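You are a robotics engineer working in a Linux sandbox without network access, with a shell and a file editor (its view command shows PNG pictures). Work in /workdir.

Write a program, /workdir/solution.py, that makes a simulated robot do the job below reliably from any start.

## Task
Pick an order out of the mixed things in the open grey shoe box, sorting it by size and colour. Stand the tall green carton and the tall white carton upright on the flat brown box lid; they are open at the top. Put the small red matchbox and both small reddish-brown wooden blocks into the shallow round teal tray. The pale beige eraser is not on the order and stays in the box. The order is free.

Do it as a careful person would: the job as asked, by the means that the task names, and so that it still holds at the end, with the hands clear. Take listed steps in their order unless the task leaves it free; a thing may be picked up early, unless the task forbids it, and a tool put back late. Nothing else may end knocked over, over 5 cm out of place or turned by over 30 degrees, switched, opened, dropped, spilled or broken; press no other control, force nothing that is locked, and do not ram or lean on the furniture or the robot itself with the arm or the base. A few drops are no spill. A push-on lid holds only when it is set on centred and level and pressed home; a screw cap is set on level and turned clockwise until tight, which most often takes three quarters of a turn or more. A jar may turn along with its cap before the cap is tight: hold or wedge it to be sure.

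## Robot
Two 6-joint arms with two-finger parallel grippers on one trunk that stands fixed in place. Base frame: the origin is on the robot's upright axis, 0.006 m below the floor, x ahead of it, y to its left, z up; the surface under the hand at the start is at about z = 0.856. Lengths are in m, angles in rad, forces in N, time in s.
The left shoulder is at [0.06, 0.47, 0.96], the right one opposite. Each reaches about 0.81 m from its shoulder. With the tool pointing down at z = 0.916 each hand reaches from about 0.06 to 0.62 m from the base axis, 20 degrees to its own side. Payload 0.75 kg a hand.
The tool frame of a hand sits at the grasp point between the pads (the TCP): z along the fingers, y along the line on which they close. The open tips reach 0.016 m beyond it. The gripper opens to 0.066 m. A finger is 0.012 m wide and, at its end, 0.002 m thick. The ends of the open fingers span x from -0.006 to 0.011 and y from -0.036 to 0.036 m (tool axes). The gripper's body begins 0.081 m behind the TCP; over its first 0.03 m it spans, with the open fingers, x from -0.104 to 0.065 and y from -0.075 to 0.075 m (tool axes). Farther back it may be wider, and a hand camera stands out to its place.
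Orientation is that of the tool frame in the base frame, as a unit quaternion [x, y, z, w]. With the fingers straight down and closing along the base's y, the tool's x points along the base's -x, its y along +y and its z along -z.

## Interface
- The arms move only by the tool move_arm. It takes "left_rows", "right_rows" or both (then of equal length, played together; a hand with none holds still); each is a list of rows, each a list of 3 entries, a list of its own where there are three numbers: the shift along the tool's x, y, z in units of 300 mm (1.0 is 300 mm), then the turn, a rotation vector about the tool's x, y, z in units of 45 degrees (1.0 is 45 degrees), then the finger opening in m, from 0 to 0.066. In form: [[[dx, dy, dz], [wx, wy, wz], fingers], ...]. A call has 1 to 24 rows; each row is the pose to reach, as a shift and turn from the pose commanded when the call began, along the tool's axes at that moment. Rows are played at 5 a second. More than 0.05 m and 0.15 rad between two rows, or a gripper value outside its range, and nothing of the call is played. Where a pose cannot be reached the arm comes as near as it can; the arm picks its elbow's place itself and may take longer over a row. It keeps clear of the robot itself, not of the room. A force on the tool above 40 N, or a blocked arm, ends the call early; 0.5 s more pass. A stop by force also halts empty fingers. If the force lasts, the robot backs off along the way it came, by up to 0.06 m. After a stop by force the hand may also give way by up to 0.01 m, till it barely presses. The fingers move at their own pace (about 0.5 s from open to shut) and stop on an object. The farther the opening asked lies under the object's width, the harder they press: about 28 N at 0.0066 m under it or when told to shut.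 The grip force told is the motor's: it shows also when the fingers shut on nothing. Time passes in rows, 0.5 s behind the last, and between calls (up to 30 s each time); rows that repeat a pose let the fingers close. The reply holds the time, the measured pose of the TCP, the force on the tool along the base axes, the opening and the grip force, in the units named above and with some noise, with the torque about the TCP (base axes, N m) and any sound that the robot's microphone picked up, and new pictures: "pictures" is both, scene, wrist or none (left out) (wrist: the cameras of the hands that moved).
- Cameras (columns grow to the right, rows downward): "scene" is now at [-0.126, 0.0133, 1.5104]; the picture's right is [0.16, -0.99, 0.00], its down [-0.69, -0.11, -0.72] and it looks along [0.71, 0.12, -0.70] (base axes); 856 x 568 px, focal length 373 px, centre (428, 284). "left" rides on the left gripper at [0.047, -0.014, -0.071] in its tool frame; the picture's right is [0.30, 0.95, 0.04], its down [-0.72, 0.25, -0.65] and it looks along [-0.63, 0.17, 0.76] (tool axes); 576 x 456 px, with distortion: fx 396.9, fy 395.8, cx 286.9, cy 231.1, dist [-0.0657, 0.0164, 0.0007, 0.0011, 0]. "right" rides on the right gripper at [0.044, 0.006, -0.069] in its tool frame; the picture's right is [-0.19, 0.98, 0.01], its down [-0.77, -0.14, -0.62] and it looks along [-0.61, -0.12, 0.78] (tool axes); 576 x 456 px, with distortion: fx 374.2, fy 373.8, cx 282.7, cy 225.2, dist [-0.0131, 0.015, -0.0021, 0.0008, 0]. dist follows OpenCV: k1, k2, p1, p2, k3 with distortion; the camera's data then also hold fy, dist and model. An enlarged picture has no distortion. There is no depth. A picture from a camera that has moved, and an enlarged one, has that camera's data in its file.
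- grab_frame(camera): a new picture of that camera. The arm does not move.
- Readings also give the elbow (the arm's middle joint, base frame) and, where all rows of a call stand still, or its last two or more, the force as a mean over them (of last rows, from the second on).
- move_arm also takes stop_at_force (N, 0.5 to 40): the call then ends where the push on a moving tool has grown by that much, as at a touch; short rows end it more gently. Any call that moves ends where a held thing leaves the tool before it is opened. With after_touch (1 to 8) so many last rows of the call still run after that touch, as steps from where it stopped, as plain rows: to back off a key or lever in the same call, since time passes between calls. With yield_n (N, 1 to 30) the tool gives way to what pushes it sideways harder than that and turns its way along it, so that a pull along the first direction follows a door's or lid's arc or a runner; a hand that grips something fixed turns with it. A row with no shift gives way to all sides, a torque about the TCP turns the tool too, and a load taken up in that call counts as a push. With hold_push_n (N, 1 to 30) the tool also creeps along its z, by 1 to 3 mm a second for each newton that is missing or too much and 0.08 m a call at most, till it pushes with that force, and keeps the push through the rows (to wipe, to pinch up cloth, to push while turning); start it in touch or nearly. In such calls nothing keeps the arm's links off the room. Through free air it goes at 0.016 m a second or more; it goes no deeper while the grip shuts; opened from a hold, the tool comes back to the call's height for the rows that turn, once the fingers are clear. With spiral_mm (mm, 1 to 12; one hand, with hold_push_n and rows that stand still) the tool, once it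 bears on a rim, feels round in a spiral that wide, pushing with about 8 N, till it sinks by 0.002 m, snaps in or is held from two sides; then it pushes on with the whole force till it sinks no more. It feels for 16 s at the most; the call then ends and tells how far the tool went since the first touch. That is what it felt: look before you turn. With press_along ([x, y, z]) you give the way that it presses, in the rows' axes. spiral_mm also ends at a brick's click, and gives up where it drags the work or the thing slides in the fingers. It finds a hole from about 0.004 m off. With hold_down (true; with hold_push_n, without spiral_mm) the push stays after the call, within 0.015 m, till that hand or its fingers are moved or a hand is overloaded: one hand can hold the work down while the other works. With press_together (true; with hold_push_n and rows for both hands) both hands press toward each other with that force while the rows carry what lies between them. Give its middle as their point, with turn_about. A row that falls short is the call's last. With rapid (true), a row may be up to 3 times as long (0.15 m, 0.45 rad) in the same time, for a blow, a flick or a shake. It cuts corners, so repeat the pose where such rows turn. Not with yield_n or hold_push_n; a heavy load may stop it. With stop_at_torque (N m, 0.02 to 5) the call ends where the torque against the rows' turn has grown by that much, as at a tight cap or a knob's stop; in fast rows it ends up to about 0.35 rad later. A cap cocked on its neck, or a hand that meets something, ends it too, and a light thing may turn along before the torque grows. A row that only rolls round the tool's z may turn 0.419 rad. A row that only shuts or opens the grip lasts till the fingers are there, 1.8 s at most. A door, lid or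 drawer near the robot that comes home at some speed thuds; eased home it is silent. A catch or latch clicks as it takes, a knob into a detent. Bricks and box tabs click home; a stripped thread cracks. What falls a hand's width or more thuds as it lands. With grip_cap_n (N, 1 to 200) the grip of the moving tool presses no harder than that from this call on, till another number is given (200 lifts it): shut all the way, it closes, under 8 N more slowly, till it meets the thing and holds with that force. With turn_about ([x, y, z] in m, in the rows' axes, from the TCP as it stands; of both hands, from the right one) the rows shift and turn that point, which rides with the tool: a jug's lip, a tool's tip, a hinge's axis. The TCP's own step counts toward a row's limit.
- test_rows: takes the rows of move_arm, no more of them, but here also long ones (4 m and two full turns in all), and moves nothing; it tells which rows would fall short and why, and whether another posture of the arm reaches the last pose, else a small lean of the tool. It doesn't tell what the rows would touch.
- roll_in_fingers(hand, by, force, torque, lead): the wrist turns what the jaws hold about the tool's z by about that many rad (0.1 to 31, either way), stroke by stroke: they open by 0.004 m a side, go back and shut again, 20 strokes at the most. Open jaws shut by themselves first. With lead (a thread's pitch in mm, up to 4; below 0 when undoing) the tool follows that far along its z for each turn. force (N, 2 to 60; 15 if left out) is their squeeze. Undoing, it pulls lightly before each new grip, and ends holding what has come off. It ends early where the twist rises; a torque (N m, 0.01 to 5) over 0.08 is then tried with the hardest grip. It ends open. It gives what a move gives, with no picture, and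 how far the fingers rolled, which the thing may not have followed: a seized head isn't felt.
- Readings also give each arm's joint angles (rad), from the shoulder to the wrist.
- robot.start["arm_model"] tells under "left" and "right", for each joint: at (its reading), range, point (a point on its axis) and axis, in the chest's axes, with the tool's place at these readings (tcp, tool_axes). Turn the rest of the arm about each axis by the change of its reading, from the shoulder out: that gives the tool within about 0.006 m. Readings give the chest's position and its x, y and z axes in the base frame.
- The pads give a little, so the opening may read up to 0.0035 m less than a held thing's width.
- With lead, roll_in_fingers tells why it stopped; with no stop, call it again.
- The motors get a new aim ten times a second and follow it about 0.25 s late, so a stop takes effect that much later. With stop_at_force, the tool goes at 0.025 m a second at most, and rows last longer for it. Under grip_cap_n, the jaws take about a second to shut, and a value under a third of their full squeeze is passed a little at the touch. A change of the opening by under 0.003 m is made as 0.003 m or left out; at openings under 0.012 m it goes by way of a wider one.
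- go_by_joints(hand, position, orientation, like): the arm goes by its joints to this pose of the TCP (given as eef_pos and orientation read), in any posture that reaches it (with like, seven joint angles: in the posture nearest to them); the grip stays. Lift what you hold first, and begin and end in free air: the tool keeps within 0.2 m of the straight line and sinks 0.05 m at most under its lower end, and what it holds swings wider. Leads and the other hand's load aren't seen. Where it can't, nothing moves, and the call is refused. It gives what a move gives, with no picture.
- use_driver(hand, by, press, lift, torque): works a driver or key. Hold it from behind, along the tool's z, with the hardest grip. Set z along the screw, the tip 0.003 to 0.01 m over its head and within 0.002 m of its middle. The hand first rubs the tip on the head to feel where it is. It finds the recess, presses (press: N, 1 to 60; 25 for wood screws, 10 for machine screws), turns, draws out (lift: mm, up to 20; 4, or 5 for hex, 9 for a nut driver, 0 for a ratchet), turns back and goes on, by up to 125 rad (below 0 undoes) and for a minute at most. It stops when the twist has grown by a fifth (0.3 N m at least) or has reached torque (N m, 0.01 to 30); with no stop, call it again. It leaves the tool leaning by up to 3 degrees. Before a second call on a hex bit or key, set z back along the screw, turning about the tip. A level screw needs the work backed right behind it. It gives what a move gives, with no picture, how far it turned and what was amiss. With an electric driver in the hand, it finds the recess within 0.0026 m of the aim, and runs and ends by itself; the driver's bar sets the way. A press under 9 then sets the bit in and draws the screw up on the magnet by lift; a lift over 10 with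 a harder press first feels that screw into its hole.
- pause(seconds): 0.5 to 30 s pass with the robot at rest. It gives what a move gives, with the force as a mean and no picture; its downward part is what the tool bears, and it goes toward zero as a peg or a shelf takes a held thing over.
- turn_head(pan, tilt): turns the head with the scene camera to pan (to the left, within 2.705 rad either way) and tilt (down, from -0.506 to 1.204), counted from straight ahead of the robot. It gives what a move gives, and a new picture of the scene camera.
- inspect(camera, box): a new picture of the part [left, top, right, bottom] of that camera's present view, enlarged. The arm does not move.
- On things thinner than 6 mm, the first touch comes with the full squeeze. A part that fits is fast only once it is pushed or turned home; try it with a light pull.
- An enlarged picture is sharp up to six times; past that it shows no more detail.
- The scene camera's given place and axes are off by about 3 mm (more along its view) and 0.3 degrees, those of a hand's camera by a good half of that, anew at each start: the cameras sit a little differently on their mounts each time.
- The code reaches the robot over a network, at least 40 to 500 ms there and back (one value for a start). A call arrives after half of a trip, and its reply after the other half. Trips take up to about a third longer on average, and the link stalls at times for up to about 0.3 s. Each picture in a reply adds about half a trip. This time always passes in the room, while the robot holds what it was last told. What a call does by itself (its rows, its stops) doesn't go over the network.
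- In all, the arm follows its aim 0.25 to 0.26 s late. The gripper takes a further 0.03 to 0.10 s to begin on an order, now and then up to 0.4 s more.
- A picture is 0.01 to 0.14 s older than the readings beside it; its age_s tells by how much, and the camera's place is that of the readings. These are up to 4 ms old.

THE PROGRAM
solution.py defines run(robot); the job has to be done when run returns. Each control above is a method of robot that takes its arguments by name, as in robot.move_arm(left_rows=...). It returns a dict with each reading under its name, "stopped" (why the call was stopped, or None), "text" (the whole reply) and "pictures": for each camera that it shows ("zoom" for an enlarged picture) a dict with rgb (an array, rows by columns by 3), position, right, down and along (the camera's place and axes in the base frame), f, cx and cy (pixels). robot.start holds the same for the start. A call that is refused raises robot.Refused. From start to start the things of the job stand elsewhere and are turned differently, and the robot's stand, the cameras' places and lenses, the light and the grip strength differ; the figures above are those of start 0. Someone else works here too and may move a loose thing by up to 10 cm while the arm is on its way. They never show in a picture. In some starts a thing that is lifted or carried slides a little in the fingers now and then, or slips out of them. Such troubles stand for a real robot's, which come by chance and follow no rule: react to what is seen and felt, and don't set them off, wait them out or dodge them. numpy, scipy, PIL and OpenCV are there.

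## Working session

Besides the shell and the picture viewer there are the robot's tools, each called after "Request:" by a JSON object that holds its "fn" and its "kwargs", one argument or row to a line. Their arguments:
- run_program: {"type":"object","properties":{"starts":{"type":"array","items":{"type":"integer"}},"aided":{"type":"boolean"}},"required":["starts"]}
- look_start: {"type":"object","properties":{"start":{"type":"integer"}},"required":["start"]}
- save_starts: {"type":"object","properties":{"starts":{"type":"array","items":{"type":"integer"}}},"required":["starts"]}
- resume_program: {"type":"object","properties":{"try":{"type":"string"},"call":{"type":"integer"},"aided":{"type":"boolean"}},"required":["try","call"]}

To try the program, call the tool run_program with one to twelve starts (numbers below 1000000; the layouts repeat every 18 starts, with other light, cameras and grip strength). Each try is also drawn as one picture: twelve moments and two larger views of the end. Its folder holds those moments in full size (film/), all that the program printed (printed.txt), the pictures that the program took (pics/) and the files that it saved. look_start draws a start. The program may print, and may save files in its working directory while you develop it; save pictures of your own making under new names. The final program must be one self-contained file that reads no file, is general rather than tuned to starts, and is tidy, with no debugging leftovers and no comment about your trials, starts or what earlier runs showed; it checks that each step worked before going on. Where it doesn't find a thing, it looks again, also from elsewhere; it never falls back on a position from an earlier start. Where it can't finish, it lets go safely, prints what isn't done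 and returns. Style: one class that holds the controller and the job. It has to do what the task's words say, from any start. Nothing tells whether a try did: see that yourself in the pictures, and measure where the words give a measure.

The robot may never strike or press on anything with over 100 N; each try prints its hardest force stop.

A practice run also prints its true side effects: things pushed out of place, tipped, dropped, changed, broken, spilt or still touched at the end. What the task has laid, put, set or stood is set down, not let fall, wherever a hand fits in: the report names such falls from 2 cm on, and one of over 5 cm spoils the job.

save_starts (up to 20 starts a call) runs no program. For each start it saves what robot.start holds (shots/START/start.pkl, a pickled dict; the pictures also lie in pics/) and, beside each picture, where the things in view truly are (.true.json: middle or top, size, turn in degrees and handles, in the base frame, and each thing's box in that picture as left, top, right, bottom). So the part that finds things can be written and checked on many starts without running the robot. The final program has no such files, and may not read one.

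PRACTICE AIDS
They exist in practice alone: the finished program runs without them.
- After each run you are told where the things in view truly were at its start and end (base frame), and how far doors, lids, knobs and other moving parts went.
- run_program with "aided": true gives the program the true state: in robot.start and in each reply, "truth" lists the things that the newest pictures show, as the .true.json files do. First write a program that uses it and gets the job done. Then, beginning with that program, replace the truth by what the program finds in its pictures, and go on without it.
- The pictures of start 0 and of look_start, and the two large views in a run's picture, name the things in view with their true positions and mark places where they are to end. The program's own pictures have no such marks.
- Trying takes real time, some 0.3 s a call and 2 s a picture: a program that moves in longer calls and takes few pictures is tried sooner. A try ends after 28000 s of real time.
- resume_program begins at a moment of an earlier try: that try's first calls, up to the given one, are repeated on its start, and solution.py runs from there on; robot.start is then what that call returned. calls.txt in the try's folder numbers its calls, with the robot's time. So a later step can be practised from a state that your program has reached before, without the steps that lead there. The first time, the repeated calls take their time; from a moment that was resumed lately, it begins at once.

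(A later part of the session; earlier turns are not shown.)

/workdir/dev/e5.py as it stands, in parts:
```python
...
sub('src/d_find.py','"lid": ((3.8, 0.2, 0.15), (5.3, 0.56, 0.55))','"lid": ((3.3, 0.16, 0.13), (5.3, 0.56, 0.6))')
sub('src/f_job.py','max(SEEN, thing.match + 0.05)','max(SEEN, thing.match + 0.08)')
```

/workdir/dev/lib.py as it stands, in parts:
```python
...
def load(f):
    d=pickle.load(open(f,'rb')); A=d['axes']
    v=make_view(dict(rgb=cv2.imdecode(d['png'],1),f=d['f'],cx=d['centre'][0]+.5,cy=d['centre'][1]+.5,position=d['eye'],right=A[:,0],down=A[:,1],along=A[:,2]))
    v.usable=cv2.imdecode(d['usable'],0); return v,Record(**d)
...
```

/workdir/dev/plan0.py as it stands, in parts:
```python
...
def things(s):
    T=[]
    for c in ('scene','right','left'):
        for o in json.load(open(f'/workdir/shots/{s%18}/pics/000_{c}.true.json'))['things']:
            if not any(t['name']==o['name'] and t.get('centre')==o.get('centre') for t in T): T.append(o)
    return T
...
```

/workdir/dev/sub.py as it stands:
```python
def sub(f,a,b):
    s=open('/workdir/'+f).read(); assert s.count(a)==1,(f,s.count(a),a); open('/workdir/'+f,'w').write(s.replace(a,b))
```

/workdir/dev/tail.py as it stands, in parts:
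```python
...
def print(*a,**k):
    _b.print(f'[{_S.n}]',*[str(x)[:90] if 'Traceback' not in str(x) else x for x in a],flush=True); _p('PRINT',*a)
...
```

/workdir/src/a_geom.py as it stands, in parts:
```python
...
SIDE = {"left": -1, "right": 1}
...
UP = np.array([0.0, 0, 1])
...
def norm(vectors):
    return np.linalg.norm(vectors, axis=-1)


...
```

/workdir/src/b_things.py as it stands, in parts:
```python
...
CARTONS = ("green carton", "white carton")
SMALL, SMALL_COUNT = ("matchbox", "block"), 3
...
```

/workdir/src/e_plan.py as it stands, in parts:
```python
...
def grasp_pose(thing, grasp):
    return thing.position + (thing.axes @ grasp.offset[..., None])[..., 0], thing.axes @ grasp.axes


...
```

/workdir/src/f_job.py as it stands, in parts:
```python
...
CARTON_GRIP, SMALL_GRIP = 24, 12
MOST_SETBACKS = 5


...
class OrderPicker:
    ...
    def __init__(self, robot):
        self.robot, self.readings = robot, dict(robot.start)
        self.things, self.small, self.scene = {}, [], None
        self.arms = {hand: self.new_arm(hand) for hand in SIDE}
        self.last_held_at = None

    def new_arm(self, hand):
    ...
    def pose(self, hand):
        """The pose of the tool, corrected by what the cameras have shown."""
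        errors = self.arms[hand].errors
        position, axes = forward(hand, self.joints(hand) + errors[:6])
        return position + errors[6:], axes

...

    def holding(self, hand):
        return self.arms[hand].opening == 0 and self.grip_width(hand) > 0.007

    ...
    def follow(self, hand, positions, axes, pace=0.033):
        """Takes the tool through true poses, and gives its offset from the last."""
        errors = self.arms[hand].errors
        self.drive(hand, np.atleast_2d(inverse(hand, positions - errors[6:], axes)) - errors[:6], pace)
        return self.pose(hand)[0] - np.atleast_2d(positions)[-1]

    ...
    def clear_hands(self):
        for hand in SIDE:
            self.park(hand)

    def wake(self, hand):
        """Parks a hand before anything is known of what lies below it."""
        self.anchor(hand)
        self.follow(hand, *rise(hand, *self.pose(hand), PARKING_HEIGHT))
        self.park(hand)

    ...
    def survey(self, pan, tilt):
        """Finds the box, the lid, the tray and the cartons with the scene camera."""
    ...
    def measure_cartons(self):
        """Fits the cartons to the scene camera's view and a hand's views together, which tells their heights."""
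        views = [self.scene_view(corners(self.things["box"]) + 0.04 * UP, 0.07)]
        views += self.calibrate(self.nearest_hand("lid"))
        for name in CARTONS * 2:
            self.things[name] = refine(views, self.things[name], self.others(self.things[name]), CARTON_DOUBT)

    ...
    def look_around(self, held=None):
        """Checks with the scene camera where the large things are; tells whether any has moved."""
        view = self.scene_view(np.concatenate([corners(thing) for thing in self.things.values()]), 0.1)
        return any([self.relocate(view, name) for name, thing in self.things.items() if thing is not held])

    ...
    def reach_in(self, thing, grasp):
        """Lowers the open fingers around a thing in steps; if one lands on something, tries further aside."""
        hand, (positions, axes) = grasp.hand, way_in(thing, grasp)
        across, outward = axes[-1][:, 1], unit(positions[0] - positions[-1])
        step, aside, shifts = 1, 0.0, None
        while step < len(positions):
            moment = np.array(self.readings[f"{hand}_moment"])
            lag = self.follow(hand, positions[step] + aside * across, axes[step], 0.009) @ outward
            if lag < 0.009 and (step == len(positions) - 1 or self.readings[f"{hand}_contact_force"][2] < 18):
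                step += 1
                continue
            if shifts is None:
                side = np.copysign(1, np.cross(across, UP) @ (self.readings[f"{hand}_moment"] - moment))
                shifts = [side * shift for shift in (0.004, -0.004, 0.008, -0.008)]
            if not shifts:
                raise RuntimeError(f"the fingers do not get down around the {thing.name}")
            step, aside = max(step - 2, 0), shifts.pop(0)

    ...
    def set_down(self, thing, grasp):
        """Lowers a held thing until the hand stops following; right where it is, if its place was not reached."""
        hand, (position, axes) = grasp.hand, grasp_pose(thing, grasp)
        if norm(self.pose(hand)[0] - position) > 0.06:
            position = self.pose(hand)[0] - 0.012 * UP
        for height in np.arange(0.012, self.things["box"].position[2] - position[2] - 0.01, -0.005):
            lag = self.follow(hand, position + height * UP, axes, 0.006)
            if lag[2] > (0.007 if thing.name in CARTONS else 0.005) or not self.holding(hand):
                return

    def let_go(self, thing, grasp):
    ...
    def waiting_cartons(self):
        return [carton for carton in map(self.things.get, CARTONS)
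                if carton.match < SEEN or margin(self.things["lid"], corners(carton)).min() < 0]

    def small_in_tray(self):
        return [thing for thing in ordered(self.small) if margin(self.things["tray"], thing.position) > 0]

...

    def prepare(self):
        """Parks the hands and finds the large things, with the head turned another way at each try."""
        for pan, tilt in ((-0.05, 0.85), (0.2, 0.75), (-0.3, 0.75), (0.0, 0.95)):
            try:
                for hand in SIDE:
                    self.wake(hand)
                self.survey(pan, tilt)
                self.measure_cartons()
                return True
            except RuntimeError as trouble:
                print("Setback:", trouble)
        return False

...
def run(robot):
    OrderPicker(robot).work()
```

```bash
cd /workdir && cat src/c_vision.py src/d_find.py; cat dev/tail.py; cat dev/build.sh
```

```text
# ---------------------------------------------------------------- pictures

EDGE_BINS = 16


def make_view(picture):
    """A picture without distortion, as brightness and two hues, with maps of its edges."""
    rgb, f = picture["rgb"], picture["f"]
    centre = np.array([picture["cx"], picture["cy"]]) - 0.5
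    if picture.get("dist") is not None:
        lens = np.array([[f, 0, centre[0]], [0, picture.get("fy", f), centre[1]], [0, 0, 1]])
        ideal = np.array([[f, 0, centre[0]], [0, f, centre[1]], [0, 0, 1]])
        maps = cv2.initUndistortRectifyMap(lens, np.array(picture["dist"], float), None, ideal,
                                           rgb.shape[1::-1], cv2.CV_32FC1)
        rgb = cv2.remap(rgb, *maps, cv2.INTER_LINEAR, borderMode=cv2.BORDER_REPLICATE)
    red, green, blue = cv2.split(np.log(cv2.GaussianBlur(rgb.astype(np.float32), (0, 0), 1.5) + 8))
    lab = cv2.cvtColor(cv2.GaussianBlur(rgb.astype(np.float32) / 255, (0, 0), 0.9), cv2.COLOR_RGB2Lab)
    lab *= np.float32([1, 1.5, 1.5]) / (cv2.blur(lab[..., 0], (15, 15)) + 30)[..., None]
    axes = Rotation.from_matrix(np.c_[picture["right"], picture["down"], picture["along"]])
    usable = np.zeros(rgb.shape[:2], np.uint8)
    usable[4:-4, 4:-4] = 1
    return Record(rgb=rgb, lab=lab, colour=np.dstack([(red + green + blue) / 3, red - green, green - blue]),
                  f=f, centre=centre, eye=np.array(picture["position"], float), axes=axes.as_matrix(),
                  usable=usable, edge_gap=edge_gaps(lab), masks={})


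def edge_gaps(lab):
    """For each direction, how far each pixel is from the nearest edge that runs that way."""
    dx, dy = (cv2.Sobel(lab, cv2.CV_32F, a, 1 - a) / 8 for a in (1, 0))
    xx, yy, xy = (dx * dx).sum(-1), (dy * dy).sum(-1), (dx * dy).sum(-1)
    across = np.arctan2(2 * xy, xx - yy) / 2
    strength = 1e4 * np.sqrt(np.hypot(2 * xy, xx - yy))
    least = max(70.0, 2.5 * float(np.percentile(strength, 30)))
    edges = cv2.Canny((strength * np.cos(across)).astype(np.int16),
                      (strength * np.sin(across)).astype(np.int16), least, 2 * least, L2gradient=True)
    bins = (across / np.pi + 0.5) * EDGE_BINS
    gaps = []
    for index in range(EDGE_BINS):
        alike = abs((bins - index + EDGE_BINS / 2) % EDGE_BINS - EDGE_BINS / 2) < 1.3
        gaps.append(cv2.distanceTransform(np.uint8(~(alike & (edges > 0))), cv2.DIST_L2, 3))
    return np.minimum(gaps, 200)


def project(view, points, eye=None, axes=None):
    """Pixels of points, for the view's own camera pose or for other poses of that camera."""
    eye, axes = (view.eye, view.axes) if eye is None else (eye, axes)
    local = (points - eye[..., None, :]) @ axes
    return local[..., :2] / np.maximum(local[..., 2:], 1e-3) * view.f + view.centre


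def unproject(view, pixels, height):
    """Where the rays through these pixels reach a height."""
    rays = np.c_[(np.atleast_2d(pixels) - view.centre) / view.f, np.ones(np.size(pixels) // 2)]
    rays = rays @ view.axes.T
    return view.eye + rays * (height - view.eye[2]) / np.minimum(rays[:, 2:], -1e-3)


def cells(view, pixels):
    """Row and column indices of pixels, held inside the picture."""
    rows, columns = view.usable.shape
    return (np.clip(pixels[..., 1] + 0.5, 0, rows - 1).astype(int),
            np.clip(pixels[..., 0] + 0.5, 0, columns - 1).astype(int))


def shows(view, points):
    """Which points lie in the usable part of a picture."""
    return view.usable[cells(view, project(view, points))] > 0


def silhouette(view, points, grown=0):
    """Mask of the convex outline of those points that lie before the camera, grown by some pixels."""
    mask = np.zeros_like(view.usable)
    points = points[(points - view.eye) @ view.axes[:, 2] > 0.004]
    if len(points):
        hull = cv2.convexHull(np.int32(np.rint(project(view, points))))
        cv2.fillConvexPoly(mask, hull, 1)
        cv2.polylines(mask, [hull], True, 1, 1 + 2 * grown)
    return mask > 0


def edge_score(view, strokes, tolerance):
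    """Share of the strokes (pairs of pixels along a model's edges) that lie on like edges."""
    start, run = strokes[..., 0::2, :], strokes[..., 1::2, :] - strokes[..., 0::2, :]
    bins = np.rint(np.arctan2(run[..., 1], run[..., 0]) / np.pi * EDGE_BINS).astype(int) % EDGE_BINS
    at = cells(view, start)
    match = 1 / (1 + (view.edge_gap[(bins,) + at] / tolerance) ** 2)
    return np.where(view.usable[at], match, 0.3).sum(-1) / max(match.shape[-1], 10)


def stroke_slopes(draw, guess):
    """Pixels and normals of the strokes, and how each parameter shifts them along the normals."""
    strokes = draw(guess + np.r_[np.zeros((1, len(guess))), 1e-3 * np.eye(len(guess))])
    start, run = strokes[:, 0::2], strokes[0, 1::2] - strokes[0, 0::2]
    normals = unit(run[:, ::-1] * [1, -1])
    return start[0], normals, ((start[1:] - start[0]) * normals).sum(-1).T / 1e-3


def nearest_edges(view, pixels, normals, radius):
    """Offset along each normal to the best edge within the radius, and how clear that edge is."""
    offsets = np.arange(-radius - 1.5, radius + 1.6, 0.5)
    across = pixels[:, None] + offsets[:, None] * normals[:, None]
    profile = sum(cv2.remap(view.lab, np.float32(across + step * normals[:, None, ::-1] * [1, -1]), None,
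                            cv2.INTER_LINEAR, borderMode=cv2.BORDER_REPLICATE) for step in (-2, 0, 2))
    slope = norm(profile[:, 4:] - profile[:, :-4]) / 6
    before, middle, after, offsets = slope[:, :-2], slope[:, 1:-1], slope[:, 2:], offsets[3:-3]
    peaks = middle * ((middle >= before) & (middle > after))
    best = np.arange(len(pixels)), (peaks / (1 + (offsets / radius) ** 2)).argmax(1)
    shift = 0.25 * (after - before)[best] / np.maximum((2 * middle - before - after)[best], 1e-6)
    clear = np.clip(peaks[best] / 0.02, 0, 1) ** 2 * view.usable[cells(view, pixels)]
    return offsets[best[1]] + np.clip(shift, -0.5, 0.5), clear


def polish(sketches, guess):
    """Pulls the strokes onto the nearest edges; gives the parameters and their covariance."""
    for radius in (4, 3, 3, 2, 2):
        parts = []
        for view, draw in sketches:
            pixels, normals, slopes = stroke_slopes(draw, guess)
            parts.append((slopes, *nearest_edges(view, pixels, normals, radius)))
        slopes, offsets, clear = (np.concatenate(column) for column in zip(*parts))
        step = np.zeros(len(guess))
        for _ in range(3):
            weights = 0.25 * clear / (1 + ((offsets - slopes @ step) / (0.4 * radius)) ** 2)
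            covariance = np.linalg.inv(slopes.T @ (slopes * weights[:, None]) + np.eye(len(guess)))
            step = covariance @ (slopes.T @ (weights * offsets) - guess)
        guess = guess + step
    return guess, covariance


def fit(sketches, tries):
    """The best values of six parameters, each scaled to be about -1 to 1 beforehand.

    Each sketch is a view and a function that draws the strokes in it for rows of parameters.
    """
    def score(rows, tolerance):
        edges = [edge_score(view, draw(rows), tolerance) for view, draw in sketches]
        return np.mean(edges, axis=0) - 0.004 * (rows ** 2).sum(-1)

    random = np.random.default_rng(0)
    slopes = np.concatenate([stroke_slopes(draw, np.zeros(6))[2] for _, draw in sketches])
    metric = slopes.T @ slopes / len(slopes)
    rows = np.r_[np.zeros((1, 6)), random.normal(size=(tries, 6))]
    scale = np.clip(np.sqrt(np.trace(metric)) / 3, 3, 24)
    while True:
        ranked = rows[np.argsort(-score(rows, max(0.6 * scale, 1.5)))[:400]]
        kept = []
        while len(ranked) and len(kept) < 16:
            kept.append(ranked[0])
            apart = ranked - ranked[0]
            ranked = ranked[((apart @ metric) * apart).sum(-1) > scale ** 2]
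        if scale < 2:
            break
        spread = np.linalg.cholesky(np.linalg.inv(4 * np.eye(6) + 3 * metric / scale ** 2))
        around = np.repeat(kept, 70, axis=0)
        rows = np.r_[kept, around + random.normal(size=around.shape) @ spread.T]
        scale *= 0.72
    polished = [polish(sketches, row) for row in kept[:5]]
    return polished[score(np.array([row for row, _ in polished]), 1.5).argmax()]


# ---------------------------------------------------------------- finding things

# The least and the most brightness, redness and yellowness of each thing, as logarithms.
COLOURS = {
    "box": ((4.3, -0.2, -0.25), (6, 0.15, 0.2)), "lid": ((3.3, 0.16, 0.13), (5.3, 0.56, 0.6)),
    "tray": ((3.3, -3, -0.3), (6, -0.5, 0.35)), "green carton": ((3, -3, 0.36), (6, -0.15, 3)),
    "white carton": ((4.7, -0.15, -0.2), (6, 0.12, 0.22))}
SEEN, WELL_SEEN = 0.6, 0.72
SMALL_DOUBT, CARTON_DOUBT = (0.001, 0.037, 0.015), (0.001, 0.04, 0.035)


def coloured(view, name):
    """Mask of the pixels that have the colour of a thing."""
    if name not in view.masks:
        low, high = COLOURS[name]
        view.masks[name] = ((view.colour > low) & (view.colour < high)).all(-1)
    return view.masks[name]


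def in_sight(view, thing, shares, others, group=1):
    """Those of a thing's points, or groups of points, that no thing hides."""
    cuboids = solids(*others) + (solids(thing) if thing.name == "box" else [])
    return shares[np.repeat(~hidden(view.eye, points_of(thing, shares[::group]), cuboids), group)]


def strokes_of(view, thing, others, count):
    return in_sight(view, thing, outline(thing, view.eye, count), others, 2)


def likeness(view, thing, strokes, spots, tolerance):
    """How well a picture bears out one pose of a thing or many, from 0 to 1, by edges and colour."""
    at = cells(view, project(view, points_of(thing, spots)))
    colour = (np.where(view.usable[at], coloured(view, thing.name)[at], 0.5).sum(-1) + 0.5) / (len(spots) + 1)
    distance = np.median(norm(thing.position + thing.size[2] * UP - view.eye))
    edges = edge_score(view, project(view, points_of(thing, strokes)), max(1.5, tolerance * view.f / distance))
    return (2 * edges + colour) / 3


def match_of(view, thing, others):
    spots = in_sight(view, thing, patches(thing, view.eye), others)
    return likeness(view, thing, strokes_of(view, thing, others, 120), spots, 0.0013)


def refine(views, thing, others, doubt=(0.001, 0.003, 0.003)):
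    """A thing fitted to some pictures; in doubt are also its level, its scale and how slender it is."""
    step = min(0.008, thing.size.max() / 16)
    ray = thing.position + thing.size[2] * UP - views[0].eye

    def varied(rows):
        x, y, yaw, rise, scale, stretch = np.moveaxis(rows * [step, step, 0.08, *doubt], -1, 0)[..., None]
        slide = (rise + (scale + stretch) * thing.size[2]) * ray / ray[2] * [1, 1, 0]
        return changed(thing, position=thing.position + np.concatenate([x, y, rise], -1) + slide,
                       axes=turn("Z", yaw_of(thing) + yaw[..., 0]),
                       size=thing.size * (1 + scale + stretch * [-1, -1, 1])[..., None, :])

    def sketch(view, strokes):
        return view, lambda rows: project(view, points_of(varied(rows), strokes))

    outlines = [strokes_of(view, thing, others, 150 if thing.size.max() > 0.1 else 50) for view in views]
    outlines = [strokes[np.repeat(shows(view, points_of(thing, strokes[::2])), 2)]
                for view, strokes in zip(views, outlines)]
    sketches = [sketch(view, strokes) for view, strokes in zip(views, outlines) if len(strokes) > 20]
    if not sketches:
        return changed(thing, match=0.0)
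    result = varied(fit(sketches, 800)[0])
    result.size = result.size[0]
    result.match = match_of(views[0], result, others) * has_room(result, others)
    return result


def has_room(thing, others):
    """Whether a thing, in one pose or many, stands clear of the others."""
    spine = np.c_[[-0.25, 0, 0.25], np.zeros(3), np.full(3, 0.5)]
    return gaps(points_of(thing, spine), solids(*others)).min(-1) > 0.35 * thing.size.min()


def search(view, thing, places, others, count):
    """The likeliest poses of a thing that stands on one of the places, turned any way."""
    places = places[shows(view, places + thing.size[2] * UP)]
    if not len(places):
        return []
    step = thing.size[:2].max() / 16
    walls = [other for other in others if other.name == "box" and thing.name in CARTONS]
    poses = []
    for yaw in [0] if thing.name == "tray" else np.arange(-0.5, 0.5, 1 / 24) * np.pi:
        trials = changed(thing, position=places, axes=turn("Z", yaw))
        model = changed(trials, position=places.mean(0))
        scores = likeness(view, trials, strokes_of(view, model, walls, 60), patches(model, view.eye), 0.6 * step)
        poses.append(np.c_[places, np.full(len(places), yaw), scores][has_room(trials, others)])
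    poses, found = np.concatenate(poses), []
    while len(poses) and len(found) < count:
        best = poses[poses[:, 4].argmax()]
        found.append(changed(thing, position=best[:3], axes=turn("Z", best[3])))
        poses = poses[(norm(poses[:, :2] - best[:2]) > 3 * step) | (abs(np.sin(poses[:, 3] - best[3])) > 0.4)]
    return found


def places_around(middle, reach, thing):
    """A level grid of places within reach (along x and y) of the middle, fine enough for a thing."""
    step = thing.size[:2].max() / 16
    return middle + grid(*[np.arange(-span, span, step) for span in reach], [0])


def best_of(things):
    return max(things, key=lambda thing: thing.match)


def find(view, thing, places, others, **doubt):
    """The best fit of a thing on one of the places; its match tells whether it is there."""
    guesses = search(view, thing, places, others, 3)
    return best_of([changed(thing, match=0.0)] + [refine([view], guess, others, **doubt) for guess in guesses])


def mark_small(view, ground):
    """Sets the colours of the small things apart from that of the ground on which they lie."""
    usual = np.median(view.colour[cells(view, project(view, ground))], axis=0)
    light, red, yellow = np.moveaxis(view.colour - usual, -1, 0)
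    reddish = (red - 0.3 * np.minimum(yellow, 0) > 0.085) & (view.colour[..., 1] > 0.1)
    view.masks.update(dict.fromkeys(SMALL, reddish), eraser=(red < -0.03) & (light > 0.1))


def sorted_by_colour(view, thing, others):
    """A small thing refitted as the matchbox if its top has two colours, and otherwise as a block."""
    steps = np.linspace(-0.36, 0.36, 9)
    _, red, yellow = view.colour[cells(view, project(view, points_of(thing, grid(steps, steps / 2, [1]))))].T
    name = "matchbox" if np.ptp(np.percentile(red - yellow, [8, 92])) > 0.22 else "block"
    if name == thing.name or thing.size[2] > thing.size[1]:
        return thing
    height = USUAL_SIZE[name][2]
    top = unproject(view, project(view, points_of(thing, UP[None])), thing.position[2] + height)[0]
    other = new_thing(name, top - height * UP, yaw_of(thing))
    return changed(refine([view], other, others, SMALL_DOUBT), match=thing.match)


def find_small(view, places, others, names=SMALL, most=SMALL_COUNT):
    """The small things that lie on these places, on whichever face."""
    tops = places + 0.017 * UP
    open_to_view = shows(view, tops) & ~hidden(view.eye, tops, solids(*others))
    places, tops, found = places[open_to_view], tops[open_to_view], []
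    if len(places) < 30:
        return found
    mark_small(view, places)
    width = max(2, int(0.006 * view.f / np.median(norm(tops - view.eye))))
    core = cv2.erode(coloured(view, names[0]) & view.usable, np.ones((width, width)))
    while len(found) < most:
        for thing in others + found:
            if thing.size.max() < 0.1:
                core[silhouette(view, corners(thing), width // 2)] = 0
        near = cv2.dilate(core, np.ones((4 * width, 4 * width))) > 0
        spots, best = places[near[cells(view, project(view, tops))]], None
        for face in ([0, 1, 2], [0, 2, 1], [1, 2, 0]):
            shapes = [new_thing(name, places[0], size=np.array(USUAL_SIZE[name])[face]) for name in names]
            fitted = best_of(find(view, shape, spots, others + found, doubt=SMALL_DOUBT) for shape in shapes)
            if best is None or fitted.match > max(best.match + 0.08, WELL_SEEN):
                best = fitted
            if best.match > WELL_SEEN:
                break
        if best.match < SEEN:
            break
        found.append(sorted_by_colour(view, best, others + found) if best.name in SMALL else best)
    return found


def find_again(view, thing, others):
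    """A thing as a close view shows it: in its place, unless it fits clearly better nearby."""
    places = places_around(thing.position, (0.06, 0.06), thing)
    if thing.name in SMALL:
        mark_small(view, places[shows(view, places)] if shows(view, places).any() else places)
    else:
        # In the hand's shadow a carton's colour tells nothing.
        view.masks[thing.name] = np.full(view.usable.shape, 0.5)
    seen, rival = refine([view], thing, others), find(view, thing, places, others)
    return rival if rival.match > seen.match + 0.08 else seen


def align(view, pivot, covariance, landmarks, others):
    """Shifts a hand's camera, and turns it about the pivot, until the landmarks fit its picture.

    Gives the view so moved, that shift and turn, their covariance, and how well the edges fit.
    """
    strokes = np.concatenate([
        points_of(thing, strokes_of(view, thing, [other for other in landmarks + others if other is not thing],
                                    int(500 * thing.size[:2].mean()))) for thing in landmarks])
    strokes = strokes[np.repeat((abs(project(view, strokes[::2]) - view.centre) < view.centre + 20).all(-1), 2)]
    if shows(view, strokes[::2]).sum() < 15:
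        return view, np.zeros(6), covariance, 0.0
    spread = np.linalg.cholesky(covariance)

    def camera(rows):
        steps = rows @ spread.T
        turns = spin(steps[..., 3:])
        return pivot + steps[..., :3] + turns @ (view.eye - pivot), turns @ view.axes

    values, rest = fit([(view, lambda rows: project(view, strokes, *camera(rows)))], 3000)
    moved = changed(view, **dict(zip(("eye", "axes"), camera(values))))
    strokes = strokes[np.repeat(shows(moved, strokes[::2]), 2)]
    return moved, spread @ values, spread @ rest @ spread.T, edge_score(moved, project(moved, strokes), 1.5)




# ================= DEV TAIL
import time as _t, pickle as _pk, traceback as _tb, builtins as _b
np.set_printoptions(precision=1,suppress=True,linewidth=220)
_S=Record(n=0,me=None,k=0,log=[],view=None)
def _p(*a):
    with open('log.txt','a') as f: _b.print(f'[{_S.n:3d} {_S.me.readings["time_s"]:3.0f}]',*a,file=f)
def print(*a,**k):
    _b.print(f'[{_S.n}]',*[str(x)[:90] if 'Traceback' not in str(x) else x for x in a],flush=True); _p('PRINT',*a)
def _mm(x): return np.rint(np.asarray(x)*1000).astype(int)
def _d(t): return f'{t.name}{_mm(t.position)} y{np.degrees(yaw_of(t)):.0f} s{_mm(t.size)} m{t.match:.2f}'
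def _pd(p):
    if p.cost>99: return 'none'
    g=p.grasp
    return f'{p.cost:.1f} {g.hand} {p.thing.name} g{g.cost:.1f} w{g.width*1000:.0f}/{g.opening*1000:.0f} {np.rint(Rotation.from_matrix(g.axes@DOWN).as_euler("ZXY",degrees=True)).astype(int)} off{_mm(g.offset)} back{_mm(g.back)} -> {p.holder.name}{_mm(p.place)} tw{np.degrees(p.twist):.0f}'
def _save(v,ts,tag):
    im=v.rgb[...,::-1].copy(); im[v.usable==0]=im[v.usable==0]//2+np.uint8([60,0,0])
    for t in ts:
        for a in project(v,points_of(t,strokes_of(v,t,[o for o in ts if o is not t],150 if t.size.max()>.1 else 40)))[::2]:
            if abs(a).max()<3000: cv2.circle(im,(int(a[0]*16),int(a[1]*16)),16,(255,0,255),-1,cv2.LINE_AA,4)
    cv2.imwrite(f'v{_S.n:03d}_{tag}.jpg',im)
def _wrap(name,after):
    f=getattr(OrderPicker,name)
    def g(self,*a,**k):
        _S.me=self; r=f(self,*a,**k); after(self,r,*a,**k); return r
    setattr(OrderPicker,name,g)
def _gw(name,after):
    f=globals()[name]
    def g(*a,**k):
        r=f(*a,**k); after(r,*a,**k); return r
    globals()[name]=g
def _call(s,r,c,**k):
    _S.n+=1
    ex=[l for l in r['text'].split('\n') if not l.startswith(('left_','right_','time_s','chest','head','stops so')) and 'joints allow' not in l and 'pics/' not in l]
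    if c=='go_by_joints': _p('anchor',k['hand'],_mm(np.array(r[k['hand']+'_eef_pos'])-k['position']),r['stopped'] or '')
    if c in('move_arm','pause') and (ex or r['stopped']): _p('TEXT',ex,[s.joints(h).round(2).tolist() for h in SIDE if h+'_rows' in k])
_wrap('call',_call)
def _follow(s,r,h,P,A,pace=.033):
    if pace<.03 or norm(r)>.008: _p(' ',h[0],_mm(s.pose(h)[0]),'lag',_mm(r),'F',np.rint(s.readings[h+'_contact_force']).astype(int),'M',round(float(np.cross(s.pose(h)[1][:,1],UP)@s.readings[h+'_moment']),2),'w',_mm(s.readings[h+'_grip_width']))
_wrap('follow',_follow)
_wrap('set_fingers',lambda s,r,h,o,**k:'pictures' in k or _p('  fingers',h,round(o,3),s.readings[h+'_grip_width'],s.readings[h+'_finger_force']))
def _keep(s,r,*a,**k):
    _S.view=r
    _pk.dump(dict(png=cv2.imencode('.png',r.rgb)[1],f=r.f,centre=r.centre,eye=r.eye,axes=r.axes,usable=cv2.imencode('.png',r.usable)[1],things=s.things,small=s.small,
        poses={h:s.pose(h) for h in SIDE},errors={h:s.arms[h].errors for h in SIDE},widths={h:s.readings[h+'_grip_width'] for h in SIDE}),open(f'd{_S.n:03d}_{a[0] if isinstance(a[0],str) else "scene"}.pkl','wb'))
def _play(s,r,h,P,A,**k):
    r=s.readings
    _S.log.append(dict(n=_S.n,hand=h,cmd=inverse(h,P[-1],A[-1]),q=s.joints(h),laden=s.arms[h].laden,drag=s.arms[h].drag,F=r[h+'_contact_force'],M=r[h+'_moment'],w=r[h+'_grip_width'],opening=s.arms[h].opening))
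_wrap('play',_play)
_wrap('scene_view',_keep); _wrap('hand_view',_keep)
_gw('align',lambda r,*a:_p('  align',_mm(r[1]),f'{r[3]:.2f}'))
_gw('find_again',lambda r,v,t,o:(_p('again',_d(r),'shift',_mm(r.position-t.position)),_save(v,o+[r],'again')))
_gw('find_small',lambda r,v,p,o,*a:(_p('small:',*map(_d,r)),_save(v,o+r,'small')))
_wrap('survey',lambda s,r,*a:[_p('survey',_d(t)) for t in s.things.values()])
_wrap('measure_cartons',lambda s,r:[_p('measured',_d(s.things[n])) for n in CARTONS])
_wrap('calibrate',lambda s,r,h:(_p('calibrated',h,_mm(s.arms[h].errors)),[_save(v,s.others(),f'cal{i}') for i,v in enumerate(r)]))
_wrap('look_around',lambda s,r,*a:(_p('around',r,*[_d(t) if r else f'{t.match:.2f}' for t in s.things.values()]),_save(_S.view,list(s.things.values()),'around')))
_wrap('plan_next',lambda s,r,*a:_p('PLAN',_pd(r)))
def run(robot):
    t0=_t.time()
    try: OrderPicker(robot).work()
    except Exception: print(_tb.format_exc())
    _pk.dump(_S.log,open('moves.pkl','wb'))
    _p('END real',round(_t.time()-t0),'cpu',round(_t.process_time()))
cd /workdir; cat src/*.py > solution.py; [ "$1" = final ] || cat dev/tail.py >> solution.py; python3 -c "import ast;ast.parse(open('solution.py').read())"; wc -l solution.py
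```

```bash
cd /workdir && ls runs | tr '\n' ' '; cat dev/lg.sh; cat dev/sub.py; for r in 71 57 65; do echo == $r; grep -n -B7 "fingers right 0.0[3-6]\|fingers left 0.0[3-6]" runs/014_start$r/log.txt | grep -v "around\|^--" | cut -c1-110 | sed 's/^[0-9]*[-:]//' ; done | head -150
```

```text
002_start0 003_start0 004_start19 004_start20 004_start25 004_start26 005_start19 006_start0 007_start15 008_start36 008_start39 008_start40 008_start47 008_start49 008_start53 009_start15 010_start0 010_start13 010_start17 010_start4 010_start6 010_start8 011_start11 011_start13 011_start16 011_start2 011_start3 011_start5 011_start6 011_start7 012_start13 012_start17 012_start2 012_start3 012_start7 013_start16 013_start17 013_start2 013_start3 013_start4 013_start7 014_start56 014_start57 014_start58 014_start65 014_start68 014_start71 awk -F'[][]' -v A=$2 -v B=$3 '{split($2,a," "); if (a[1]>=A && a[1]<=B) print}' /workdir/runs/$1/log.txt | cut -c1-${4:-200}
def sub(f,a,b):
    s=open('/workdir/'+f).read(); assert s.count(a)==1,(f,s.count(a),a); open('/workdir/'+f,'w').write(s.replace(a,b))
== 71
[ 35  76]   l [ 338  226 1059] lag [0 0 1] F [-1  0  2] M -0.05 w 52
[ 36  78]   l [ 338  226 1053] lag [-1  1  0] F [-2 -1  3] M -0.04 w 52
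[ 37  79]   l [ 338  225 1048] lag [-1  0  0] F [-2 -1  4] M -0.06 w 52
[ 38  80]   l [ 338  225 1046] lag [ 0 -1  3] F [0 4 0] M 0.23 w 52
[ 39  82]   l [ 339  225 1044] lag [ 0 -1  7] F [-1 -3  7] M -0.1 w 52
[ 40  84]   l [ 340  224 1045] lag [ 1 -1 12] F [-3 -2 12] M -0.25 w 52
[ 42  86]   fingers left 0.066 0.0655 0.1
[ 68 153]   r [ 335   76 1050] lag [ 0  0 -6] F [-1  1  0] M 0.06 w 51
[ 70 155]   r [ 335   75 1040] lag [ 1  0 -5] F [0 2 0] M 0.07 w 51
[ 71 157]   r [ 335   75 1034] lag [ 1 -1 -6] F [ 6 24 -6] M 0.13 w 51
[ 72 158]   r [ 335   75 1036] lag [ 1 -1  1] F [ 5 24 -7] M 0.05 w 51
[ 73 160]   r [ 335   75 1035] lag [0 0 4] F [0 5 3] M 0.29 w 51
[ 74 161]   r [ 335   76 1033] lag [0 0 7] F [-1  2  7] M 0.39 w 51
[ 76 164]   fingers right 0.066 0.0657 0.1
[102 229]   r [ 368 -468  894] lag [-1 -1  1] F [1 0 6] M 0.23 w 30
[103 231]   r [ 368 -467  888] lag [-1  0  1] F [ 0 -2  7] M 0.32 w 30
[104 232]   r [ 368 -466  884] lag [-1  1  1] F [ 2 -1  6] M 0.25 w 30
[105 234]   r [ 368 -467  879] lag [0 0 1] F [1 1 7] M 0.22 w 30
[106 235]   r [ 370 -467  876] lag [1 0 4] F [-2  1 16] M 0.43 w 30
[107 237]   r [ 371 -467  876] lag [3 0 8] F [-2 -2 24] M 0.68 w 30
[109 240]   fingers right 0.051 0.0508 0.1
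[135 301]   r [ 301 -426  891] lag [-1  1  0] F [0 1 6] M 0.25 w 49
[136 302]   r [ 301 -427  886] lag [-1  0  0] F [0 0 7] M 0.2 w 49
[137 304]   r [ 301 -426  881] lag [-1  0  0] F [0 1 6] M 0.22 w 49
[138 305]   r [ 301 -427  877] lag [0 0 1] F [ 1  1 11] M 0.36 w 49
[139 307]   r [ 301 -427  876] lag [-1  0  5] F [ 3 -2 28] M 0.54 w 49
[140 308] TEXT ['stopped in row 5 (right hand): the force on the tool passed its limit at 44 N (the readin
[141 309] anchor right [-2  0 -4] 
[143 312]   fingers right 0.066 0.0658 0.1
[168 371]   r [ 299 -501  895] lag [0 0 0] F [-1 -2  6] M 0.23 w 50
[169 372]   r [ 299 -500  890] lag [0 1 1] F [0 0 8] M 0.27 w 50
[170 374]   r [ 298 -502  885] lag [-1  0  1] F [1 1 7] M 0.23 w 50
[171 376]   r [ 299 -501  880] lag [-1  0  1] F [-1 -3  7] M 0.25 w 50
[172 377]   r [ 301 -501  878] lag [1 1 4] F [-4 -2 19] M 0.62 w 50
[173 379]   r [ 303 -501  878] lag [3 1 8] F [-9 -1 31] M 1.06 w 50
[175 381]   fingers right 0.066 0.066 0.1
== 57
[ 34  83]   l [ 390  255 1078] lag [1 0 3] F [1 1 3] M -0.06 w 51
[ 36  86]   l [ 388  256 1066] lag [0 0 2] F [ 0 -1  4] M -0.04 w 51
[ 37  88]   l [ 388  255 1060] lag [0 0 1] F [2 0 4] M -0.04 w 51
[ 38  90]   l [ 388  255 1056] lag [-1  0  2] F [0 0 4] M -0.05 w 51
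[ 39  92]   l [ 388  256 1052] lag [0 0 3] F [-2 -1  3] M -0.16 w 51
[ 40  93]   l [ 390  256 1052] lag [2 0 8] F [ 3 -4 12] M -0.21 w 51
[ 42  96]   fingers left 0.066 0.066 0.1
[ 70 169]   r [352 -33 993] lag [-1  0 -2] F [  1   1 -16] M -0.35 w 48
[ 71 171]   r [352 -32 991] lag [-1  1  1] F [10 23 -2] M 0.1 w 48
[ 72 173]   r [352 -34 985] lag [ 0 -1  0] F [4 9 1] M 0.29 w 48
[ 73 174]   r [352 -33 981] lag [-1  0  1] F [0 3 6] M 0.52 w 48
[ 74 176]   r [352 -33 981] lag [0 0 6] F [-3 -3  7] M 0.09 w 48
[ 75 178]   r [353 -33 980] lag [ 1  0 10] F [-1  3 13] M 0.75 w 48
[ 77 180]   fingers right 0.066 0.0655 0.0
[ 99 241]   l [ 379  140 1046] lag [ 0  0 -1] F [ 0 -2  2] M -0.1 w 48
[101 244]   l [ 378  141 1034] lag [ 0  0 -1] F [ 1 -1  3] M -0.11 w 48
[102 246]   l [ 378  140 1030] lag [ 0  0 -1] F [-1 -2  2] M -0.1 w 48
[103 248]   l [ 378  140 1024] lag [ 0  0 -1] F [-1 -2  2] M -0.13 w 48
[104 249]   l [ 379  140 1023] lag [0 0 3] F [ 0 -4  6] M -0.16 w 48
[105 251]   l [ 379  140 1022] lag [1 0 7] F [0 0 8] M 0.14 w 48
[107 254]   fingers left 0.066 0.0655 0.0
[132 325]   r [ 379 -472  904] lag [ 0 -1  0] F [3 0 6] M 0.2 w 27
[134 328]   r [ 378 -471  885] lag [0 0 0] F [3 0 8] M 0.22 w 27
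[135 329]   r [ 378 -471  882] lag [0 0 1] F [3 1 6] M 0.25 w 27
[136 331]   r [ 379 -471  879] lag [1 0 3] F [ 2 -1 12] M 0.15 w 27
[137 333]   r [ 379 -471  878] lag [1 0 7] F [ 2  0 25] M 0.24 w 27
[139 336]   fingers right 0.05 0.0504 0.2
[164 406]   r [ 316 -435  905] lag [0 1 1] F [3 0 8] M 0.25 w 48
[166 410]   r [ 315 -436  887] lag [-1 -1  0] F [2 2 7] M 0.28 w 48
[167 412]   r [ 316 -437  882] lag [-1 -2  0] F [3 0 6] M 0.22 w 48
[168 413]   r [ 316 -437  880] lag [ 0 -2  3] F [ 2  0 10] M 0.16 w 48
[169 415]   r [ 317 -437  879] lag [ 0 -1  7] F [ 3 -3 29] M 0.35 w 48
[171 418]   fingers right 0.066 0.066 0.0
[194 477]   r [ 316 -508  907] lag [-1 -2  0] F [ 1 -1  8] M 0.31 w 48
[196 480]   r [ 316 -508  890] lag [-1 -1  1] F [ 1 -1  8] M 0.31 w 48
[197 482]   r [ 316 -507  885] lag [-1 -1  0] F [ 1 -2  8] M 0.32 w 48
[198 483]   r [ 316 -507  880] lag [ 0 -1  1] F [ 1 -2  8] M 0.3 w 48
[199 485]   r [ 319 -506  880] lag [2 0 5] F [-2 -2 22] M 0.77 w 49
[201 488]   fingers right 0.066 0.0655 0.0
== 65
[ 33  79]   l [ 339  253 1057] lag [-1  1  0] F [-1 -1  2] M -0.15 w 58
[ 35  82]   l [ 339  253 1046] lag [0 1 1] F [ 0 -1  2] M -0.09 w 58
[ 36  84]   l [ 339  254 1041] lag [0 2 0] F [0 0 3] M -0.12 w 58
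[ 37  86]   l [ 340  254 1035] lag [0 1 0] F [-1 -6  1] M -0.12 w 58
[ 38  87]   l [ 340  253 1034] lag [1 1 4] F [-1  0  8] M -0.15 w 58
[ 39  89]   l [ 341  253 1033] lag [1 1 8] F [-2  0 11] M -0.17 w 58
[ 41  92]   fingers left 0.066 0.066 0.0
[ 67 166]   r [351 -43 996] lag [-1  2  0] F [2 8 6] M 0.34 w 49
[ 69 169]   r [ 350  -45 1003] lag [-1  0 -2] F [  0   0 -17] M -0.28 w 49
[ 70 171]   r [350 -44 998] lag [-2  1 -2] F [ 5 16 -7] M -0.2 w 49
[ 71 172]   r [350 -44 995] lag [-1  0  0] F [ 4 18  2] M 0.35 w 49
[ 72 174]   r [350 -44 995] lag [-1  1  5] F [-4  1  8] M 0.57 w 49
[ 73 176]   r [351 -44 994] lag [0 1 9] F [-2  8 15] M 0.75 w 49
[ 75 178]   fingers right 0.066 0.0656 0.0
[ 99 240]   l [ 349  141 1037] lag [ 1  2 -3] F [ 1 -4  2] M -0.21 w 49
[100 242]   l [ 347  139 1032] lag [-1  1 -3] F [ 0 -3  1] M -0.17 w 49
[101 244]   l [ 347  139 1029] lag [-1  1 -1] F [ 0 -1  1] M -0.18 w 49
[102 245]   l [ 347  140 1026] lag [-1  1  1] F [ 0 -2  3] M -0.24 w 49
[103 247]   l [ 348  140 1025] lag [0 1 6] F [-3 -1  8] M -0.38 w 49
[104 249]   l [ 349  139 1025] lag [ 1  1 10] F [-4 -3 11] M -0.39 w 49
[106 252]   fingers left 0.066 0.0656 0.0
[129 314]   r [ 410 -439  912] lag [ 0 -1  1] F [2 0 8] M -0.1 w 28
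[131 317]   r [ 411 -437  894] lag [1 0 1] F [2 2 6] M -0.23 w 28
[132 318]   r [ 411 -437  889] lag [1 1 1] F [3 2 7] M -0.13 w 28
[133 320]   r [ 411 -438  884] lag [1 0 1] F [4 2 8] M -0.16 w 28
[134 322]   r [ 411 -438  881] lag [1 0 3] F [ 3  1 11] M -0.29 w 28
[135 324]   r [ 413 -438  880] lag [3 0 7] F [-2  1 16] M -0.52 w 28
[137 327]   fingers right 0.05 0.05 0.1
[158 378]   r [ 350 -403  911] lag [ 0 -1  1] F [3 0 7] M -0.02 w 47
[160 381]   r [ 350 -402  893] lag [0 0 1] F [ 1 -2  7] M -0.09 w 47
[161 383]   r [ 350 -401  888] lag [0 1 1] F [2 1 6] M -0.08 w 47
[162 384]   r [ 350 -401  882] lag [0 1 0] F [4 0 7] M -0.03 w 47
[163 386]   r [ 351 -401  881] lag [2 1 4] F [ 2  1 18] M -0.44 w 47
[164 388]   r [ 353 -401  880] lag [4 1 8] F [ 2  2 29] M -0.82 w 47
[166 391]   fingers right 0.066 0.066 0.0
[189 450]   r [ 353 -476  911] lag [ 0 -1  0] F [ 4 -1  7] M 0.29 w 53
[191 453]   r [ 354 -477  894] lag [ 0 -2  1] F [ 2 -2  7] M 0.29 w 53
[192 455]   r [ 353 -475  888] lag [0 0 0] F [ 3 -1  6] M 0.28 w 53
[193 456]   r [ 354 -475  884] lag [0 0 1] F [ 4 -1  7] M 0.28 w 53
[194 458]   r [ 354 -475  881] lag [0 0 3] F [ 5 -2 12] M 0.49 w 53
[195 460]   r [ 354 -475  880] lag [0 0 7] F [ 4 -2 26] M 0.98 w 53
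[197 462]   fingers right 0.066 0.0656 0.1
```

```bash
cd /workdir && grep -h -B5 -A8 "left the tool" runs/014_start56/log.txt | cut -c1-260 | head -40; grep -l "left the tool" runs/*/log.txt; grep -h -B4 -A4 "left the tool" runs/014_start68/log.txt | cut -c1-400 | head -20; tail -5 runs/014_start56/calls.txt | cut -c1-200
```

```text
[120 288]   r [ 372 -178  890] lag [ 0  0 -1] F [2 2 5] M 0.31 w 54
[121 289]   r [ 371 -179  884] lag [ 0 -1  1] F [4 1 7] M 0.33 w 54
[122 291]   r [ 371 -179  875] lag [0 0 0] F [3 2 6] M 0.32 w 54
[123 292]   r [ 370 -179  867] lag [ 0  0 -1] F [3 2 6] M 0.27 w 54
[124 295]   fingers right 0 0.0335 10.2
[125 297] TEXT ['stopped in row 7 (right hand): the held thing left the tool; the commanded pose is now the measured one'] [[0.75, 0.37, 1.63, -0.0, 1.18, -1.38]]
[126 298] anchor right [-2 -2 -9] 
[126 298] PRINT Setback: the right arm stopped: stopped in row 7 (right hand): the held thing left the tool; the commanded pose is now the measured one
[129 309] anchor right [ 2  0 -6] 
[130 309] around False 0.87 0.84 0.82 0.74 0.77
[131 309] small:
[133 316]   align [-2 -3  2 -2 -7  9] 0.76
[133 316] small: matchbox[ 366 -189  848] y-54 s[55 31 14] m0.84 block[ 313 -166  848] y-88 s[51 30 20] m0.81 block[ 438 -170  848] y-87 s[52 31 21] m0.77
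[133 316] small: eraser[ 416 -243  848] y-87 s[54 28 20] m0.67
[133 316] PLAN 0.4 right matchbox g0.3 w31/53 [ 0  0 -8] off[ 2  0 17] back[ 0  0 49] -> tray[ 414 -479  848] tw0
[135 330]   align [ 0 -1  0 -3  3  1] 0.35
runs/014_start56/log.txt
runs/014_start68/log.txt
[154 400]   r [ 429 -172  890] lag [0 1 1] F [-8 -6  3] M -0.32 w 49
[155 402]   r [ 434 -173  881] lag [0 0 1] F [-9 -8  3] M -0.28 w 49
[156 404]   r [ 438 -172  872] lag [1 0 1] F [-8 -8  3] M -0.29 w 49
[157 406]   fingers right 0 0.0273 12.6
[158 410] TEXT ['stopped in row 8 (right hand): the held thing left the tool; the commanded pose is now the measured one'] [[0.76, 0.3, 1.78, -0.35, 0.73, 1.12]]
[159 411] anchor right [ -3  -2 -12] 
[159 411] PRINT Setback: the right arm stopped: stopped in row 8 (right hand): the held thing left the tool; the commanded pose is now the measured one
[161 417] anchor right [ 2  0 -6] 
[162 417] around False 0.79 0.80 0.80 0.83 0.77
[163 417] small: block[ 381 -553  850] y46 s[47 28 19] m0.81
[165 425]   align [ 0  1 -1  1 -1  0] 0.64
215 495.8 s move_arm
216 496.7 s go_by_joints
217 496.9 s inspect
218 497.5 s inspect
219 500.0 s inspect
```

```bash
cd /workdir && ls runs/014_start56 | grep -v "^[dv][0-9]"; ls runs/014_start56/film; bash dev/lg.sh 014_start56 110 146 170; python3 - <<'E'
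import pickle
for r,a in (('56',124),('68',157)):
    m=pickle.load(open(f'runs/014_start{r}/moves.pkl','rb'))
    print([(x['n'],x['w']) for x in m if a-1<=x['n']<=a+3])
E
```

```text
calls.txt
film
film.png
log.txt
moves.pkl
pics
printed.txt
solution.py
00_0s.png
01_28s.png
02_56s.png
03_80s.png
04_106s.png
05_141s.png
06_169s.png
07_218s.png
08_277s.png
09_347s.png
10_411s.png
11_500s.png
[110 256] anchor left [ 2  0 -7] 
[111 256] around False 0.87 0.81 0.81 0.73 0.77
[112 256] small:
[114 264]   align [-1  0  0  5  7 -5] 0.74
[114 264] small: matchbox[ 371 -183  848] y-63 s[55 31 14] m0.85 block[ 312 -162  848] y-88 s[51 30 20] m0.80 block[ 437 -168  848] y-86 s[51 31 20] m0.80
[114 264] small: eraser[ 414 -239  848] y-88 s[53 27 19] m0.69
[114 264] PLAN 0.3 right matchbox g0.3 w31/53 [-170    5    0] off[-3  0 18] back[-1  4 48] -> tray[ 414 -479  848] tw15
[117 283]   align [0 0 0 2 1 2] 0.85
[117 283] again matchbox[ 371 -182  849] y-63 s[55 31 14] m0.89 shift [1 1 1]
[118 285]   r [ 373 -177  907] lag [0 0 0] F [1 1 6] M 0.34 w 54
[119 286]   r [ 372 -178  900] lag [0 0 1] F [2 2 6] M 0.28 w 54
[120 288]   r [ 372 -178  890] lag [ 0  0 -1] F [2 2 5] M 0.31 w 54
[121 289]   r [ 371 -179  884] lag [ 0 -1  1] F [4 1 7] M 0.33 w 54
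[122 291]   r [ 371 -179  875] lag [0 0 0] F [3 2 6] M 0.32 w 54
[123 292]   r [ 370 -179  867] lag [ 0  0 -1] F [3 2 6] M 0.27 w 54
[124 295]   fingers right 0 0.0335 10.2
[125 297] TEXT ['stopped in row 7 (right hand): the held thing left the tool; the commanded pose is now the measured one'] [[0.75, 0.37, 1.63, -0.0, 1.18, -1.38]]
[126 298] anchor right [-2 -2 -9] 
[126 298] PRINT Setback: the right arm stopped: stopped in row 7 (right hand): the held thing left the tool; the commanded pose is now the measured one
[129 309] anchor right [ 2  0 -6] 
[130 309] around False 0.87 0.84 0.82 0.74 0.77
[131 309] small:
[133 316]   align [-2 -3  2 -2 -7  9] 0.76
[133 316] small: matchbox[ 366 -189  848] y-54 s[55 31 14] m0.84 block[ 313 -166  848] y-88 s[51 30 20] m0.81 block[ 438 -170  848] y-87 s[52 31 21] m0.77
[133 316] small: eraser[ 416 -243  848] y-87 s[54 28 20] m0.67
[133 316] PLAN 0.4 right matchbox g0.3 w31/53 [ 0  0 -8] off[ 2  0 17] back[ 0  0 49] -> tray[ 414 -479  848] tw0
[135 330]   align [ 0 -1  0 -3  3  1] 0.35
[135 330] again matchbox[ 368 -185  849] y-54 s[55 31 14] m0.87 shift [2 4 1]
[136 332]   r [ 369 -185  909] lag [0 1 1] F [ -9 -10   0] M -0.3 w 53
[137 333]   r [ 368 -185  900] lag [-1  1  1] F [2 2 6] M -0.32 w 53
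[138 335]   r [ 368 -185  892] lag [-1  1  1] F [2 2 6] M -0.31 w 53
[139 337]   r [ 368 -185  884] lag [-1  1  1] F [2 2 6] M -0.34 w 53
[140 338]   r [ 369 -186  875] lag [0 0 0] F [2 2 6] M -0.29 w 53
[141 340]   r [ 369 -187  867] lag [0 0 0] F [2 3 5] M -0.32 w 53
[142 343]   fingers right 0 0.0312 9.2
[143 345]   r [ 368 -187  891] lag [-1 -1 -5] F [  0  -1 -10] M 0.36 w 31
[144 347]   r [ 369 -187 1009] lag [ 0 -1 -4] F [ 1 -1 -9] M 0.34 w 31
[145 351]   r [ 413 -480 1012] lag [-2  0 -1] F [-10   1  -6] M -0.33 w 31
[146 351] around False 0.86 0.82 0.82 0.73 0.77
[(123, 0.0535), (124, 0.0335), (126, 0.0), (127, 0.0)]
[(156, 0.0494), (157, 0.0273), (159, 0.0), (160, 0.0)]
```

```bash
cd /workdir && python3 - <<'E'
import sys; sys.path.insert(0,'dev')
from sub import sub
sub('src/f_job.py','''        """Lowers a held thing until the hand stops following; right where it is, if its place was not reached."""
        hand, (position, axes) = grasp.hand, grasp_pose(thing, grasp)
        if norm(self.pose(hand)[0] - position) > 0.06:
            position = self.pose(hand)[0] - 0.012 * UP
        for height in np.arange(0.012, self.things["box"].position[2] - position[2] - 0.01, -0.005):
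            lag = self.follow(hand, position + height * UP, axes, 0.006)
            if lag[2] > (0.007 if thing.name in CARTONS else 0.005) or not self.holding(hand):
                return
''','''        """Lowers a held thing until it is felt to rest; right where it is, if its place was not reached."""
        hand, (position, axes) = grasp.hand, grasp_pose(thing, grasp)
        step, most_lag = (0.005, 0.007) if thing.name in CARTONS else (0.003, 0.005)
        if norm(self.pose(hand)[0] - position) > 0.06:
            position = self.pose(hand)[0] - 0.012 * UP
        for height in np.arange(0.012, self.things["box"].position[2] - position[2] - 0.01, -step):
            lag = self.follow(hand, position + height * UP, axes, 0.006)[2]
            if lag > (0.002 if self.upward_force(hand) > 13 else most_lag) or not self.holding(hand):
                return
''')
sub('src/f_job.py','''    def holding(self, hand):''','''    def upward_force(self, hand):
        return self.readings[f"{hand}_contact_force"][2]

    def holding(self, hand):''')
sub('src/f_job.py','''self.readings[f"{hand}_contact_force"][2] < 18):''','''self.upward_force(hand) < 18):''')
s=open('src/f_job.py').read()
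i=s.index('    def prepare(self):'); j=s.index('def run(robot):')
s=s[:i]+'''    def prepare(self, pan, tilt):
        """Parks the hands and finds the large things."""
        for hand in SIDE:
            self.wake(hand)
        self.survey(pan, tilt)
        self.measure_cartons()
        return True

    def step_back(self):
        self.clear_hands()
        self.look_around()

    def attempt(self, step, *arguments):
        """Gives what a step tells, or None if it fails."""
        try:
            return step(*arguments)
        except RuntimeError as trouble:
            print("Setback:", trouble)
            self.setbacks += 1
            return None

    def repeat(self, step):
        """Repeats a step until it finds its part of the job done, or has failed too often."""
        self.setbacks = 0
        for _ in range(MOST_MOVES):
            done = self.attempt(step)
            self.attempt(self.step_back)
            if done or self.setbacks >= MOST_SETBACKS:
                return

    def work(self):
        """Does both parts of the job, checks both again, and says what is left."""
        if not any(self.attempt(self.prepare, *head) for head in HEAD_POSES):
            print("Not done: nothing was moved, as the box, the lid and the tray were not made out.")
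            return
        for step in (self.next_carton, self.next_small) * 2:
            self.repeat(step)
        left = [f"the {carton.name} is not seen on the lid" for carton in self.waiting_cartons()]
        if len(self.small_in_tray()) < SMALL_COUNT:
            left.append(f"only {len(self.small_in_tray())} of the {SMALL_COUNT} small things are seen in the tray")
        print("Not done: " + "; ".join(left) + "." if left else "The order is complete.")


'''+s[j:]
open('src/f_job.py','w').write(s)
sub('src/f_job.py','MOST_SETBACKS = 5\n','HEAD_POSES = ((-0.05, 0.85), (0.2, 0.75), (-0.3, 0.75), (0.0, 0.95))\nMOST_MOVES, MOST_SETBACKS = 15, 5\n')
sub('src/f_job.py','        self.last_held_at = None\n','        self.last_held_at, self.setbacks = None, 0\n')
E
bash dev/build.sh
```

```text
1551 solution.py
```

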